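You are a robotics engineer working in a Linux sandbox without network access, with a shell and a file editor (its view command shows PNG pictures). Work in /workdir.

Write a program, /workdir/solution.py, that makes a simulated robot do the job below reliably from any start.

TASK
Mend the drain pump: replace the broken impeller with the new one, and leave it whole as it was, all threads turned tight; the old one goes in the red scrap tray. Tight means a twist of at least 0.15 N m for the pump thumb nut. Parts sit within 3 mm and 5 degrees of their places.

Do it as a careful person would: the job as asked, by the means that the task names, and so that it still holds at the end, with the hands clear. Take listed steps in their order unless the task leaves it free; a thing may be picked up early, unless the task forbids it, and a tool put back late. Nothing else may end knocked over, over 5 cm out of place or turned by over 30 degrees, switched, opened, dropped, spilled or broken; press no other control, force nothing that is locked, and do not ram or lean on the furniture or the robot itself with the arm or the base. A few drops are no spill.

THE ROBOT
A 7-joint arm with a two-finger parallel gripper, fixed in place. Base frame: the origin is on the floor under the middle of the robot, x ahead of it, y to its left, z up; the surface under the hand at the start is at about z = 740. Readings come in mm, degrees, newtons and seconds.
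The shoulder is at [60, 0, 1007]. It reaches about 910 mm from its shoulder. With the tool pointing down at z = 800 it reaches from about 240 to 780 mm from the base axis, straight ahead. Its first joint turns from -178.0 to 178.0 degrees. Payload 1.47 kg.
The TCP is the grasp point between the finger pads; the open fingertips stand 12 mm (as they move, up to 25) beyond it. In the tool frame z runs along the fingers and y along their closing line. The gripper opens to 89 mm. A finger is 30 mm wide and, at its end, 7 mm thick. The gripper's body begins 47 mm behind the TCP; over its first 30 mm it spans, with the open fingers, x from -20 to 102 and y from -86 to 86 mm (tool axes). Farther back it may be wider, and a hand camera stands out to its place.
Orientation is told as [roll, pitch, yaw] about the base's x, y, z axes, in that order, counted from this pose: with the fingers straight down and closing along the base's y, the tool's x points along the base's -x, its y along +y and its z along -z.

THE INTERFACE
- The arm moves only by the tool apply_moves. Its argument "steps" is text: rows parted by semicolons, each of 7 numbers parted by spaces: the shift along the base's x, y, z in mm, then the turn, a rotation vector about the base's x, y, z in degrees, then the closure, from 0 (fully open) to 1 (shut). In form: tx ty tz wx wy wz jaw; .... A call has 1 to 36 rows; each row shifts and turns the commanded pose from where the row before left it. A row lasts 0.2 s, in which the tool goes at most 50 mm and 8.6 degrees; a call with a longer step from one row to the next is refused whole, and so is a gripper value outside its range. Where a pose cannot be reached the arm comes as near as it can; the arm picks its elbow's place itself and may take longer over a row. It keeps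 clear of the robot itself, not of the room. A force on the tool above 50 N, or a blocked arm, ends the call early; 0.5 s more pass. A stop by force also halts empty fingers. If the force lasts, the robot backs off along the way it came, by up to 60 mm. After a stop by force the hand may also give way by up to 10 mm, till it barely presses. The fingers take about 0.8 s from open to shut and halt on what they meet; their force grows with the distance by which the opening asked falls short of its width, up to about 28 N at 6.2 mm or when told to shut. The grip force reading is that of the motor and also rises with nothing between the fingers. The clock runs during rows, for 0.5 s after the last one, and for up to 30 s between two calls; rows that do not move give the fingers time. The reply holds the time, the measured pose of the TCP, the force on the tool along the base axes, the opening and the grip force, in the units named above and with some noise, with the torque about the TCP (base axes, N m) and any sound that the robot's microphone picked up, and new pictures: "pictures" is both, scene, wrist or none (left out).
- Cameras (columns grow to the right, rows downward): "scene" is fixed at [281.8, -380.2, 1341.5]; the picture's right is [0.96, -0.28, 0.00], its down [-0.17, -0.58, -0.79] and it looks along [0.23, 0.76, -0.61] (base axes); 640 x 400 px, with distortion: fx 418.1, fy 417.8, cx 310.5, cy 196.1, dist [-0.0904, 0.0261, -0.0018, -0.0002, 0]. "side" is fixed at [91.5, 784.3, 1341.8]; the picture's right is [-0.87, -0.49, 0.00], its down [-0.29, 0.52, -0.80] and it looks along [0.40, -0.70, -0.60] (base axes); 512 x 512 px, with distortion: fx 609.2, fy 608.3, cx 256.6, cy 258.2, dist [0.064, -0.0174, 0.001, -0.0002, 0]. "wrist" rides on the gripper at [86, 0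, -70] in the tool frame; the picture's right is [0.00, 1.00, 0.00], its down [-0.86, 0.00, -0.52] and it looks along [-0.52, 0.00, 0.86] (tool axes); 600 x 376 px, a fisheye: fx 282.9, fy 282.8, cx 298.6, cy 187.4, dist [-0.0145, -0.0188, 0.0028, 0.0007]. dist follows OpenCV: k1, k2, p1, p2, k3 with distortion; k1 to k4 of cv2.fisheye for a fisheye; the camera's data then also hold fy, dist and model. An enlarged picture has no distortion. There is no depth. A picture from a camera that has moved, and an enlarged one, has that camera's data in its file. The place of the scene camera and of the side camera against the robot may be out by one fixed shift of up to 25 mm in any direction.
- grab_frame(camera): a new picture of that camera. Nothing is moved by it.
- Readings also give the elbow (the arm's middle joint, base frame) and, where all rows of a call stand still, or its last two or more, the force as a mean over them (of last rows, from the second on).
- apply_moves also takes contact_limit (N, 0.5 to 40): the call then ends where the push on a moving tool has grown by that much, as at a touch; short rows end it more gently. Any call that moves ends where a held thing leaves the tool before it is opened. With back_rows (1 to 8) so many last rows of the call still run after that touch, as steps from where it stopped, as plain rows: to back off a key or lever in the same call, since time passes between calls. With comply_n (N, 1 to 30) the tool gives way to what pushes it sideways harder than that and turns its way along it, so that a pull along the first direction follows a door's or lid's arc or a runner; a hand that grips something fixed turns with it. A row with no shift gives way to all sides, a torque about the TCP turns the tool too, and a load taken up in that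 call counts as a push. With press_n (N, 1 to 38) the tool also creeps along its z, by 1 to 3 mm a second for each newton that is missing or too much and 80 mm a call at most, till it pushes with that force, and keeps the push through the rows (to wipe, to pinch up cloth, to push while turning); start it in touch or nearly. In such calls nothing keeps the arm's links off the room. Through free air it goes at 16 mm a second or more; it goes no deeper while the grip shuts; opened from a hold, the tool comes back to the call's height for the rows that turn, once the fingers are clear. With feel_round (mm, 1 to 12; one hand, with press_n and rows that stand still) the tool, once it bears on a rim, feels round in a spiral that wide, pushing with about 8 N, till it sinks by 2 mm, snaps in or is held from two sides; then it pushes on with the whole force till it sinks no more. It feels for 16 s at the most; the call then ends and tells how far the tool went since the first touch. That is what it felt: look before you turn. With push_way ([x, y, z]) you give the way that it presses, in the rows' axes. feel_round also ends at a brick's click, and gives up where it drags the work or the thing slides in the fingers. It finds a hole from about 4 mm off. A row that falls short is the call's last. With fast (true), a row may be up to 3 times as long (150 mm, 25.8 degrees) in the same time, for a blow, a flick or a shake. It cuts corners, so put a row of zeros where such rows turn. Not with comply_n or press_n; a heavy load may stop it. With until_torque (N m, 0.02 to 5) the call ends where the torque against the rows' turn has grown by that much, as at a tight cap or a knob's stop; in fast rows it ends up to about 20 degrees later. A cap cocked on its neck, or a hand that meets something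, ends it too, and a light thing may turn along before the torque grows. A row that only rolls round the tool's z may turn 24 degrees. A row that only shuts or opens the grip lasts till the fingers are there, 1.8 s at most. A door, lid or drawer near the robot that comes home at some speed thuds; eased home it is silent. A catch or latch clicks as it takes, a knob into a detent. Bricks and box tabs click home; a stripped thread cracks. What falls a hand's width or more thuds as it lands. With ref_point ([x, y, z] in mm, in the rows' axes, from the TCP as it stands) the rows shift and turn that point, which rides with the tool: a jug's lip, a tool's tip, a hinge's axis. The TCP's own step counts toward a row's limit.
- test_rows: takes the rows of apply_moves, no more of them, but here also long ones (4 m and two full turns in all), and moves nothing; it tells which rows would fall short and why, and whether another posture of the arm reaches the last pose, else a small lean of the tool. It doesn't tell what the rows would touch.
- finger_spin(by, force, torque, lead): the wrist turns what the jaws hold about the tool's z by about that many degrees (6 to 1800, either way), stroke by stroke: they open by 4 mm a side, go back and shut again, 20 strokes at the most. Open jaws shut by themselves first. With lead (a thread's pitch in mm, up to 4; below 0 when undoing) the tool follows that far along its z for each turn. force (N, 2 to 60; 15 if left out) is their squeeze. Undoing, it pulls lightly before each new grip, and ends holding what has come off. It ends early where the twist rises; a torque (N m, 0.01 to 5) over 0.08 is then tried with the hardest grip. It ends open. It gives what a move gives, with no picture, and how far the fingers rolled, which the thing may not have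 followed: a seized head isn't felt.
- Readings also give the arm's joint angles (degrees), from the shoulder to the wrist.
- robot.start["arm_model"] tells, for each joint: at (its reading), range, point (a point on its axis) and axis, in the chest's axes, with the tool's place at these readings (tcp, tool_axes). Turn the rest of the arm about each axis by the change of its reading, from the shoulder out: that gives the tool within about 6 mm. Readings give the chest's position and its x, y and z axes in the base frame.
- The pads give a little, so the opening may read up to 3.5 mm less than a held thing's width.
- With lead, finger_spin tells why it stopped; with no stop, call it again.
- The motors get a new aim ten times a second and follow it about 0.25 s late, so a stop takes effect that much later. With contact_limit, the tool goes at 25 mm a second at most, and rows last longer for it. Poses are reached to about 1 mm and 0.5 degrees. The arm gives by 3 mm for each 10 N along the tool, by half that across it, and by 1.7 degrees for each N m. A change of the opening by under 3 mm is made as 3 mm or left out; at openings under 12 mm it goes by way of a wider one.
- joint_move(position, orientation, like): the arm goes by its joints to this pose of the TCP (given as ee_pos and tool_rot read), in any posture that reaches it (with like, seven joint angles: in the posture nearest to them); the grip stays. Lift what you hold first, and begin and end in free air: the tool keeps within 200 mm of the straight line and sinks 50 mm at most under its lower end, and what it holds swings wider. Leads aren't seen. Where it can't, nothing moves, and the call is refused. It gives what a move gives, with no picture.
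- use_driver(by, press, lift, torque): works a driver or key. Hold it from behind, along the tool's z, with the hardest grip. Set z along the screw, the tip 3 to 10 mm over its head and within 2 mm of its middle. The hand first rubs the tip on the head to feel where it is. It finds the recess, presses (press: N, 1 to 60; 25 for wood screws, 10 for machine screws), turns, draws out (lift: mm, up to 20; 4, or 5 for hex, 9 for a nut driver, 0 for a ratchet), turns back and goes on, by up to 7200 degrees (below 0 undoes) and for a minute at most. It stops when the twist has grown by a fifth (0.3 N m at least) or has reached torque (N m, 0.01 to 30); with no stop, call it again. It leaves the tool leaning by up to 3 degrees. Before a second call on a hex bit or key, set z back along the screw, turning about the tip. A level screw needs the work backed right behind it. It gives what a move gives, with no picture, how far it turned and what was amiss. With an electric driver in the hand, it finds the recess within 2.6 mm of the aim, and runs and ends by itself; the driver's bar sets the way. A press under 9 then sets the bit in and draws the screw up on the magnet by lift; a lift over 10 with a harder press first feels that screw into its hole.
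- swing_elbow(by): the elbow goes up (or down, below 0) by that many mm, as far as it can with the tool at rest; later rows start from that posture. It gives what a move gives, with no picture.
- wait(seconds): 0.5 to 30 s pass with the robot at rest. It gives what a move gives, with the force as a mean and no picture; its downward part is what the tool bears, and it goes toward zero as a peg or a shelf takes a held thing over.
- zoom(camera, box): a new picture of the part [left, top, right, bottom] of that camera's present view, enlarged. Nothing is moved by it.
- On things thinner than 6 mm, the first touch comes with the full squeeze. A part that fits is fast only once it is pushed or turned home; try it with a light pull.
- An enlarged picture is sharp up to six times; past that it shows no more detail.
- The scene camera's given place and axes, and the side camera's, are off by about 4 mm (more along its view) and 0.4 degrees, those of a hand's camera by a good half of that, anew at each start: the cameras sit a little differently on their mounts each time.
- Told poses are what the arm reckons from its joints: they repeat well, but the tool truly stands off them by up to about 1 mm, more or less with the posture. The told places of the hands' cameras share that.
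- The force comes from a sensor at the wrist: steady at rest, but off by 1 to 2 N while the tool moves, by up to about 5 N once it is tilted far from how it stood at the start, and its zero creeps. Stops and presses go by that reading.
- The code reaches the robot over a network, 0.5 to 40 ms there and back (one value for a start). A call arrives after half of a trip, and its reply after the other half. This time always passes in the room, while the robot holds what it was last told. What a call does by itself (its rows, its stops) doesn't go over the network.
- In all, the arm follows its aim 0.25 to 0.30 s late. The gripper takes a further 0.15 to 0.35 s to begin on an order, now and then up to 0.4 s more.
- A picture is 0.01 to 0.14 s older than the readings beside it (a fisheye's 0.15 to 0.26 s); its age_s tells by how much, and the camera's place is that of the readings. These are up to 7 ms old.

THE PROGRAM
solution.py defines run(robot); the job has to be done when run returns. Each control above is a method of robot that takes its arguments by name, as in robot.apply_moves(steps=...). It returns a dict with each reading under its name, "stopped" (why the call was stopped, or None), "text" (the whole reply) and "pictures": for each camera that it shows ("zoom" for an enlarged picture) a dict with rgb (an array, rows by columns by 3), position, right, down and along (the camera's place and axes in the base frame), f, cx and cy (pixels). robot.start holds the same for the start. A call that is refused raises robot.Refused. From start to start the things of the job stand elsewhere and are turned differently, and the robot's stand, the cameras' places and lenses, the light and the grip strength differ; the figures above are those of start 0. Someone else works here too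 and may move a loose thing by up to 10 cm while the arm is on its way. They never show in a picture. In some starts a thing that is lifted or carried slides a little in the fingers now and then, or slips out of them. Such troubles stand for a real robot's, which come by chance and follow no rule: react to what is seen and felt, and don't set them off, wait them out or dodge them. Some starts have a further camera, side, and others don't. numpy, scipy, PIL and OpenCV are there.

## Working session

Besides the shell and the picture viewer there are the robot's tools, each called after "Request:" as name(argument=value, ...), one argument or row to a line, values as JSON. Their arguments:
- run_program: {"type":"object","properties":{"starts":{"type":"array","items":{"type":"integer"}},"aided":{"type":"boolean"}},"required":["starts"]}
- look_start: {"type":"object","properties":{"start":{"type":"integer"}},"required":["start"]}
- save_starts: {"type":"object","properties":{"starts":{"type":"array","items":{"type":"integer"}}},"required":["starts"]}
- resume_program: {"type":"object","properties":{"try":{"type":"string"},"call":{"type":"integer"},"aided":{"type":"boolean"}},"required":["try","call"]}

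Start 0 reads:
time: 0.0
ee_pos: [429.7, 317.1, 1044.6]
tool_rot: [-0.1, 0.0, -0.1]
contact_force: [0.1, 0.0, 0.0]
wrist_torque: [0.0, 0.01, 0.0]
opening: 88.8
finger_force: 0.1
joint angles: [38.7, 1.5, 2.0, 102.4, -0.1, 76.2, -139.3]
elbow: [105.9, 39.1, 1299.1]
chest position: [-0.1, -0.0, 1006.8]
chest axes: [[1.0, 0.0, 0.0], [0.0, 1.0, 0.0], [0.0, 0.0, 1.0]]
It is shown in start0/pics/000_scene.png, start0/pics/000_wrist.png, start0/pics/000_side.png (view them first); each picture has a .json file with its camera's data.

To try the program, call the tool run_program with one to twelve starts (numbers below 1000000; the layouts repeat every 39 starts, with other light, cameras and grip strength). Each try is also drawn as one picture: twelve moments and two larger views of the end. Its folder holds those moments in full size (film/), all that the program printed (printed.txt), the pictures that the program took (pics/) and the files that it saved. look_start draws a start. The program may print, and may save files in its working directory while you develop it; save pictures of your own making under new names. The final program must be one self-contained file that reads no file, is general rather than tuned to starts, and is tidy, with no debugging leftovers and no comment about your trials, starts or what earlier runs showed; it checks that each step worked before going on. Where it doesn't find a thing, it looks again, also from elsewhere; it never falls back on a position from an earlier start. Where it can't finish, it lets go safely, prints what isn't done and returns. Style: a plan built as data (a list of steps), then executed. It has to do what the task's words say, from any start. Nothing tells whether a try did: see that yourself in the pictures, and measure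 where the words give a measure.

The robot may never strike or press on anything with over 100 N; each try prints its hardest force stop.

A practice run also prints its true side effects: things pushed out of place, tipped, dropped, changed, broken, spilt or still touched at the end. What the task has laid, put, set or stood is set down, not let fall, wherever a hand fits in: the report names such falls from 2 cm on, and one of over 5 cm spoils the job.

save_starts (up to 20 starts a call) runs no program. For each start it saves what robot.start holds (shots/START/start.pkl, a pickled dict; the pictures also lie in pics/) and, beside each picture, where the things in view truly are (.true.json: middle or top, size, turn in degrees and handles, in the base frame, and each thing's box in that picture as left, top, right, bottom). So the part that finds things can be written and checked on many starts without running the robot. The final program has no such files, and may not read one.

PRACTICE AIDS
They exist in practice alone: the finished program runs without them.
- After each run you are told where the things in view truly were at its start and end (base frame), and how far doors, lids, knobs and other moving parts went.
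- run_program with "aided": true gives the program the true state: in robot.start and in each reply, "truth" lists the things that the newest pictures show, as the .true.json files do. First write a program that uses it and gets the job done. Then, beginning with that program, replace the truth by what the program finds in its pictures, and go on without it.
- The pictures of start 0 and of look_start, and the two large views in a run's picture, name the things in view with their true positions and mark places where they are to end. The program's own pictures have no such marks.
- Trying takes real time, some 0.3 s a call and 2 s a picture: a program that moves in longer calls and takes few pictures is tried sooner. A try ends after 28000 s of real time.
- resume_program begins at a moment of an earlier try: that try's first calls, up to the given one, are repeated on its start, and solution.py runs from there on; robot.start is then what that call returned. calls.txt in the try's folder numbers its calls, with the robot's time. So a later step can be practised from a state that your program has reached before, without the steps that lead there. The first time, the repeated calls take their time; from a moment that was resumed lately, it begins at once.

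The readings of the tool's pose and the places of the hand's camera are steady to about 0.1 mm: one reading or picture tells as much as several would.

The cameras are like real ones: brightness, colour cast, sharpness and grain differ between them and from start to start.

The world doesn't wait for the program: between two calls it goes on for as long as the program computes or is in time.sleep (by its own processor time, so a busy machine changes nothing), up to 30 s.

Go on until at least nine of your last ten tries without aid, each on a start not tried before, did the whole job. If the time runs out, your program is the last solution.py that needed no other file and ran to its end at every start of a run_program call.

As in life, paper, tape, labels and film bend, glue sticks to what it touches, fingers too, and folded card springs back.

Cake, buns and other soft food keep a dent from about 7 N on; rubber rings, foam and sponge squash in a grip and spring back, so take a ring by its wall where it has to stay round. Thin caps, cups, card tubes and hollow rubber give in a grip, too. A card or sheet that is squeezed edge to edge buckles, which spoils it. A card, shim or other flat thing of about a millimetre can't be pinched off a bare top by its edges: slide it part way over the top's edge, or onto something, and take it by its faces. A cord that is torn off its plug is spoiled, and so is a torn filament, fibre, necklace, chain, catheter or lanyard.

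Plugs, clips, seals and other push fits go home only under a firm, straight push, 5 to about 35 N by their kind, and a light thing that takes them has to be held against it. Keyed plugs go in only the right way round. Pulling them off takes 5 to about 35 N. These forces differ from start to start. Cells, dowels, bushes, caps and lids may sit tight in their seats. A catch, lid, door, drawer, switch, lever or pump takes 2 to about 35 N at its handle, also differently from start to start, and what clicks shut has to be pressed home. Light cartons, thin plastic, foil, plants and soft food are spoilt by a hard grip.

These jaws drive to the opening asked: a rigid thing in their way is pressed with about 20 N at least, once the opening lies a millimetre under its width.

```bash
cd /workdir; ls -laR . | head -50; cat start0/pics/*.json
```

```text
.:
total 16
drwxr-xr-x  4 agent agent 4096 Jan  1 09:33 .
drwxr-xr-x 22 root  root  4096 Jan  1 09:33 ..
drwxr-xr-x  2 agent agent 4096 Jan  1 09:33 pics
drwxr-xr-x  3 agent agent 4096 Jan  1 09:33 start0

./pics:
total 8
drwxr-xr-x 2 agent agent 4096 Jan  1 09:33 .
drwxr-xr-x 4 agent agent 4096 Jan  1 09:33 ..

./start0:
total 12
drwxr-xr-x 3 agent agent 4096 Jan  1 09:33 .
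drwxr-xr-x 4 agent agent 4096 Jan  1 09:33 ..
drwxr-xr-x 2 agent agent 4096 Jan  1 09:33 pics

./start0/pics:
total 1140
drwxr-xr-x 2 agent agent   4096 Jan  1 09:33 .
drwxr-xr-x 3 agent agent   4096 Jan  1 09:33 ..
-rw-r--r-- 1 agent agent    276 Jan  1  1970 000_scene.json
-rw-r--r-- 1 agent agent 369674 Jan  1  1970 000_scene.png
-rw-r--r-- 1 agent agent    273 Jan  1  1970 000_side.json
-rw-r--r-- 1 agent agent 397563 Jan  1  1970 000_side.png
-rw-r--r-- 1 agent agent    270 Jan  1  1970 000_wrist.json
-rw-r--r-- 1 agent agent 372287 Jan  1  1970 000_wrist.png
{"position": [281.8, -380.2, 1341.5], "right": [0.9588, -0.2841, 0.0], "down": [-0.1727, -0.5827, -0.7941], "along": [0.2256, 0.7614, -0.6078], "f": 418.1, "cx": 310.5, "cy": 196.1, "fy": 417.8, "dist": [-0.0904, 0.0261, -0.0018, -0.0002, 0], "model": "radial", "age_s": 0.05}{"position": [91.5, 784.3, 1341.8], "right": [-0.8698, -0.4934, 0.0], "down": [-0.2946, 0.5192, -0.8023], "along": [0.3959, -0.6978, -0.5969], "f": 609.2, "cx": 256.6, "cy": 258.2, "fy": 608.3, "dist": [0.064, -0.0174, 0.001, -0.0002, 0], "model": "radial", "age_s": 0.039}{"position": [343.4, 317.2, 1114.4], "right": [0.0016, 1.0, -0.0007], "down": [0.8566, -0.0009, 0.516], "along": [0.516, -0.0014, -0.8566], "f": 282.9, "cx": 298.6, "cy": 187.4, "fy": 282.8, "dist": [-0.0145, -0.0188, 0.0028, 0.0007], "model": "fisheye", "age_s": 0.179}
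```

View /workdir/start0/pics/000_scene.png

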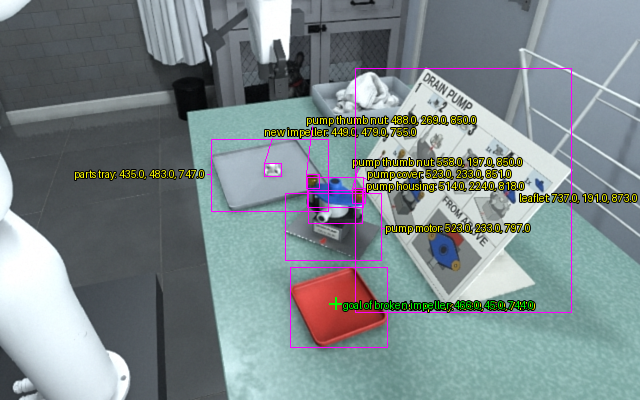

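View /workdir/start0/pics/000_wrist.png

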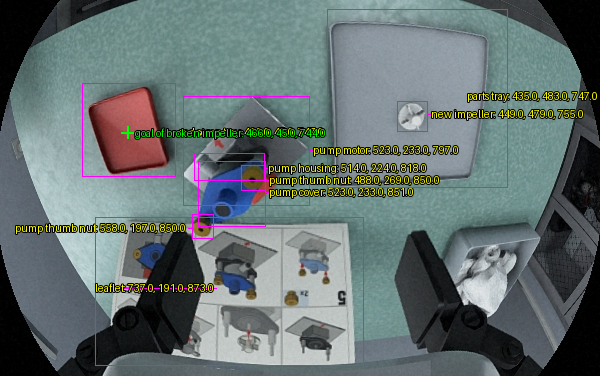

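View /workdir/start0/pics/000_side.png

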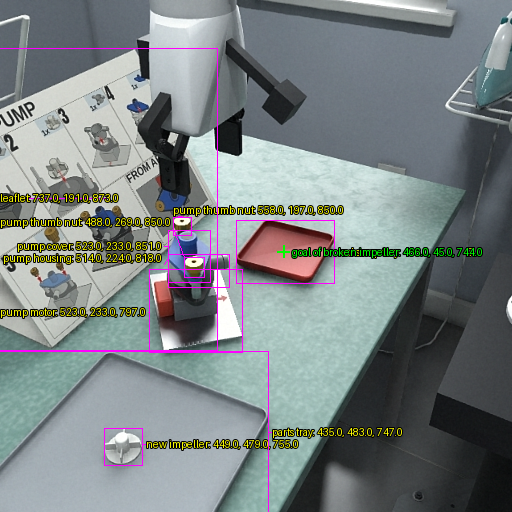

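Request:
save_starts(
  starts=[0,1,2,3,4,5,6,7,8,9,10,11,12,13,14,15,16,17,18,19],
)

```text
shots/0: start.pkl, pics/000_scene.true.json, pics/000_wrist.true.json, pics/000_side.true.json
shots/1: start.pkl, pics/000_scene.true.json, pics/000_wrist.true.json, pics/000_side.true.json
shots/2: start.pkl, pics/000_scene.true.json, pics/000_wrist.true.json, pics/000_side.true.json
shots/3: start.pkl, pics/000_scene.true.json, pics/000_wrist.true.json, pics/000_side.true.json
shots/4: start.pkl, pics/000_scene.true.json, pics/000_wrist.true.json, pics/000_side.true.json
shots/5: start.pkl, pics/000_scene.true.json, pics/000_wrist.true.json, pics/000_side.true.json
shots/6: start.pkl, pics/000_scene.true.json, pics/000_wrist.true.json, pics/000_side.true.json
shots/7: start.pkl, pics/000_scene.true.json, pics/000_wrist.true.json, pics/000_side.true.json
shots/8: start.pkl, pics/000_scene.true.json, pics/000_wrist.true.json, pics/000_side.true.json
shots/9: start.pkl, pics/000_scene.true.json, pics/000_wrist.true.json, pics/000_side.true.json
shots/10: start.pkl, pics/000_scene.true.json, pics/000_wrist.true.json, pics/000_side.true.json
shots/11: start.pkl, pics/000_scene.true.json, pics/000_wrist.true.json, pics/000_side.true.json
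shots/12: start.pkl, pics/000_scene.true.json, pics/000_wrist.true.json, pics/000_side.true.json
shots/13: start.pkl, pics/000_scene.true.json, pics/000_wrist.true.json, pics/000_side.true.json
shots/14: start.pkl, pics/000_scene.true.json, pics/000_wrist.true.json, pics/000_side.true.json
shots/15: start.pkl, pics/000_scene.true.json, pics/000_wrist.true.json, pics/000_side.true.json
shots/16: start.pkl, pics/000_scene.true.json, pics/000_wrist.true.json, pics/000_side.true.json
shots/17: start.pkl, pics/000_scene.true.json, pics/000_wrist.true.json, pics/000_side.true.json
shots/18: start.pkl, pics/000_scene.true.json, pics/000_wrist.true.json, pics/000_side.true.json
shots/19: start.pkl, pics/000_scene.true.json, pics/000_wrist.true.json, pics/000_side.true.json
```

```bash
cd /workdir; ls; ls shots shots/0 shots/0/pics pics | head -80; cat shots/0/pics/*true.json; nproc; free -g; python3 -V; python3 -c "import cv2, scipy, numpy; print(cv2.__version__, scipy.__version__, numpy.__version__)"; pip list 2>/dev/null
```

```text
pics
shots
start0
pics:

shots:
0
1
10
11
12
13
14
15
16
17
18
19
2
3
4
5
6
7
8
9

shots/0:
pics
start.pkl

shots/0/pics:
000_scene.json
000_scene.png
000_scene.true.json
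000_side.json
000_side.png
000_side.true.json
000_wrist.json
000_wrist.png
000_wrist.true.json
{"time_s": 0.0, "things": [{"name": "pump motor", "centre": [523.0, 233.0, 797.0], "size": [170.0, 110.0, 115.0], "yaw": -46.0, "tilt": 0, "foot_top_z": [740.0, 855.0], "box": [285, 193, 381, 260]}, {"name": "pump housing", "centre": [514.0, 224.0, 818.0], "size": [118.0, 83.0, 32.0], "yaw": -46.0, "tilt": 0, "foot_top_z": [802.0, 834.0], "box": [308, 190, 362, 223]}, {"name": "pump cover", "centre": [523.0, 233.0, 851.0], "size": [120.0, 58.0, 34.0], "yaw": -46.0, "tilt": 0, "foot_top_z": [834.0, 868.0], "box": [307, 177, 363, 207]}, {"name": "new impeller", "centre": [449.0, 479.0, 755.0], "size": [40.0, 40.0, 23.0], "yaw": 124.0, "tilt": 0, "foot_top_z": [744.0, 767.0], "box": [264, 163, 281, 176]}, {"name": "pump thumb nut", "centre": [488.0, 269.0, 850.0], "size": [24.0, 24.0, 21.0], "yaw": -46.0, "tilt": 0, "foot_top_z": [840.0, 861.0], "box": [306, 174, 319, 188]}, {"name": "pump thumb nut", "centre": [558.0, 197.0, 850.0], "size": [24.0, 24.0, 21.0], "yaw": -46.0, "tilt": 0, "foot_top_z": [840.0, 861.0], "box": [352, 188, 365, 203]}, {"name": "red scrap tray", "top": [466.0, 45.0, 744.0], "size": [124.0, 124.0], "yaw": -84.0}, {"name": "parts tray", "centre": [435.0, 483.0, 747.0], "size": [240.0, 240.0, 14.0], "yaw": -86.0, "tilt": 0, "foot_top_z": [740.0, 754.0], "box": [211, 139, 328, 211]}, {"name": "leaflet", "centre": [737.0, 191.0, 873.0], "size": [420.0, 193.0, 265.0], "yaw": -89.0, "tilt": 0, "foot_top_z": [740.0, 1005.0], "box": [355, 68, 571, 312]}, {"name": "red scrap tray", "centre": [466.0, 45.0, 747.0], "size": [130.0, 130.0, 14.0], "yaw": -84.0, "tilt": 0, "foot_top_z": [740.0, 754.0], "box": [290, 267, 387, 347]}]}{"time_s": 0.0, "things": [{"name": "pump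 motor", "centre": [523.0, 233.0, 797.0], "size": [170.0, 110.0, 115.0], "yaw": -46.0, "tilt": 0, "foot_top_z": [740.0, 855.0], "box": [149, 269, 242, 352]}, {"name": "pump housing", "centre": [514.0, 224.0, 818.0], "size": [118.0, 83.0, 32.0], "yaw": -46.0, "tilt": 0, "foot_top_z": [802.0, 834.0], "box": [168, 254, 229, 287]}, {"name": "pump cover", "centre": [523.0, 233.0, 851.0], "size": [120.0, 58.0, 34.0], "yaw": -46.0, "tilt": 0, "foot_top_z": [834.0, 868.0], "box": [168, 230, 210, 282]}, {"name": "new impeller", "centre": [449.0, 479.0, 755.0], "size": [40.0, 40.0, 23.0], "yaw": 124.0, "tilt": 0, "foot_top_z": [744.0, 767.0], "box": [104, 428, 142, 465]}, {"name": "pump thumb nut", "centre": [488.0, 269.0, 850.0], "size": [24.0, 24.0, 21.0], "yaw": -46.0, "tilt": 0, "foot_top_z": [840.0, 861.0], "box": [184, 257, 204, 277]}, {"name": "pump thumb nut", "centre": [558.0, 197.0, 850.0], "size": [24.0, 24.0, 21.0], "yaw": -46.0, "tilt": 0, "foot_top_z": [840.0, 861.0], "box": [173, 217, 191, 235]}, {"name": "red scrap tray", "top": [466.0, 45.0, 744.0], "size": [124.0, 124.0], "yaw": -84.0}, {"name": "parts tray", "centre": [435.0, 483.0, 747.0], "size": [240.0, 240.0, 14.0], "yaw": -86.0, "tilt": 0, "foot_top_z": [740.0, 754.0], "box": [-5, 351, 268, 520]}, {"name": "leaflet", "centre": [737.0, 191.0, 873.0], "size": [420.0, 193.0, 265.0], "yaw": -89.0, "tilt": 0, "foot_top_z": [740.0, 1005.0], "box": [-4, 48, 217, 350]}, {"name": "red scrap tray", "centre": [466.0, 45.0, 747.0], "size": [130.0, 130.0, 14.0], "yaw": -84.0, "tilt": 0, "foot_top_z": [740.0, 754.0], "box": [236, 220, 334, 283]}]}{"time_s": 0.0, "things": [{"name": "pump motor", "centre": [523.0, 233.0, 797.0], "size": [170.0, 110.0, 115.0], "yaw": -46.0, "tilt": 0, "foot_top_z": [740.0, 855.0], "box": [183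, 96, 309, 205]}, {"name": "pump housing", "centre": [514.0, 224.0, 818.0], "size": [118.0, 83.0, 32.0], "yaw": -46.0, "tilt": 0, "foot_top_z": [802.0, 834.0], "box": [194, 153, 264, 180]}, {"name": "pump cover", "centre": [523.0, 233.0, 851.0], "size": [120.0, 58.0, 34.0], "yaw": -46.0, "tilt": 0, "foot_top_z": [834.0, 868.0], "box": [198, 161, 265, 226]}, {"name": "new impeller", "centre": [449.0, 479.0, 755.0], "size": [40.0, 40.0, 23.0], "yaw": 124.0, "tilt": 0, "foot_top_z": [744.0, 767.0], "box": [397, 101, 427, 131]}, {"name": "pump thumb nut", "centre": [488.0, 269.0, 850.0], "size": [24.0, 24.0, 21.0], "yaw": -46.0, "tilt": 0, "foot_top_z": [840.0, 861.0], "box": [241, 165, 265, 190]}, {"name": "pump thumb nut", "centre": [558.0, 197.0, 850.0], "size": [24.0, 24.0, 21.0], "yaw": -46.0, "tilt": 0, "foot_top_z": [840.0, 861.0], "box": [192, 214, 213, 238]}, {"name": "red scrap tray", "top": [466.0, 45.0, 744.0], "size": [124.0, 124.0], "yaw": -84.0}, {"name": "parts tray", "centre": [435.0, 483.0, 747.0], "size": [240.0, 240.0, 14.0], "yaw": -86.0, "tilt": 0, "foot_top_z": [740.0, 754.0], "box": [327, 9, 507, 187]}, {"name": "leaflet", "centre": [737.0, 191.0, 873.0], "size": [420.0, 193.0, 265.0], "yaw": -89.0, "tilt": 0, "foot_top_z": [740.0, 1005.0], "box": [95, 217, 363, 365]}, {"name": "red scrap tray", "centre": [466.0, 45.0, 747.0], "size": [130.0, 130.0, 14.0], "yaw": -84.0, "tilt": 0, "foot_top_z": [740.0, 754.0], "box": [82, 83, 175, 176]}]}2
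               total        used        free      shared  buff/cache   available
Mem:               3           0           3           0           0           3
Swap:              0           0           0
Python 3.13.15
4.12.0 1.16.1 2.3.5
```

Request:
save_starts(
  starts=[20,21,22,23,24,25,26,27,28,29,30,31,32,33,34,35,36,37,38],
)

```text
shots/20: start.pkl, pics/000_scene.true.json, pics/000_wrist.true.json, pics/000_side.true.json
shots/21: start.pkl, pics/000_scene.true.json, pics/000_wrist.true.json, pics/000_side.true.json
shots/22: start.pkl, pics/000_scene.true.json, pics/000_wrist.true.json, pics/000_side.true.json
shots/23: start.pkl, pics/000_scene.true.json, pics/000_wrist.true.json, pics/000_side.true.json
shots/24: start.pkl, pics/000_scene.true.json, pics/000_wrist.true.json, pics/000_side.true.json
shots/25: start.pkl, pics/000_scene.true.json, pics/000_wrist.true.json, pics/000_side.true.json
shots/26: start.pkl, pics/000_scene.true.json, pics/000_wrist.true.json, pics/000_side.true.json
shots/27: start.pkl, pics/000_scene.true.json, pics/000_wrist.true.json, pics/000_side.true.json
shots/28: start.pkl, pics/000_scene.true.json, pics/000_wrist.true.json, pics/000_side.true.json
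shots/29: start.pkl, pics/000_scene.true.json, pics/000_wrist.true.json, pics/000_side.true.json
shots/30: start.pkl, pics/000_scene.true.json, pics/000_wrist.true.json, pics/000_side.true.json
shots/31: start.pkl, pics/000_scene.true.json, pics/000_wrist.true.json, pics/000_side.true.json
shots/32: start.pkl, pics/000_scene.true.json, pics/000_wrist.true.json, pics/000_side.true.json
shots/33: start.pkl, pics/000_scene.true.json, pics/000_wrist.true.json, pics/000_side.true.json
shots/34: start.pkl, pics/000_scene.true.json, pics/000_wrist.true.json, pics/000_side.true.json
shots/35: start.pkl, pics/000_scene.true.json, pics/000_wrist.true.json, pics/000_side.true.json
shots/36: start.pkl, pics/000_scene.true.json, pics/000_wrist.true.json, pics/000_side.true.json
shots/37: start.pkl, pics/000_scene.true.json, pics/000_wrist.true.json, pics/000_side.true.json
shots/38: start.pkl, pics/000_scene.true.json, pics/000_wrist.true.json, pics/000_side.true.json
```

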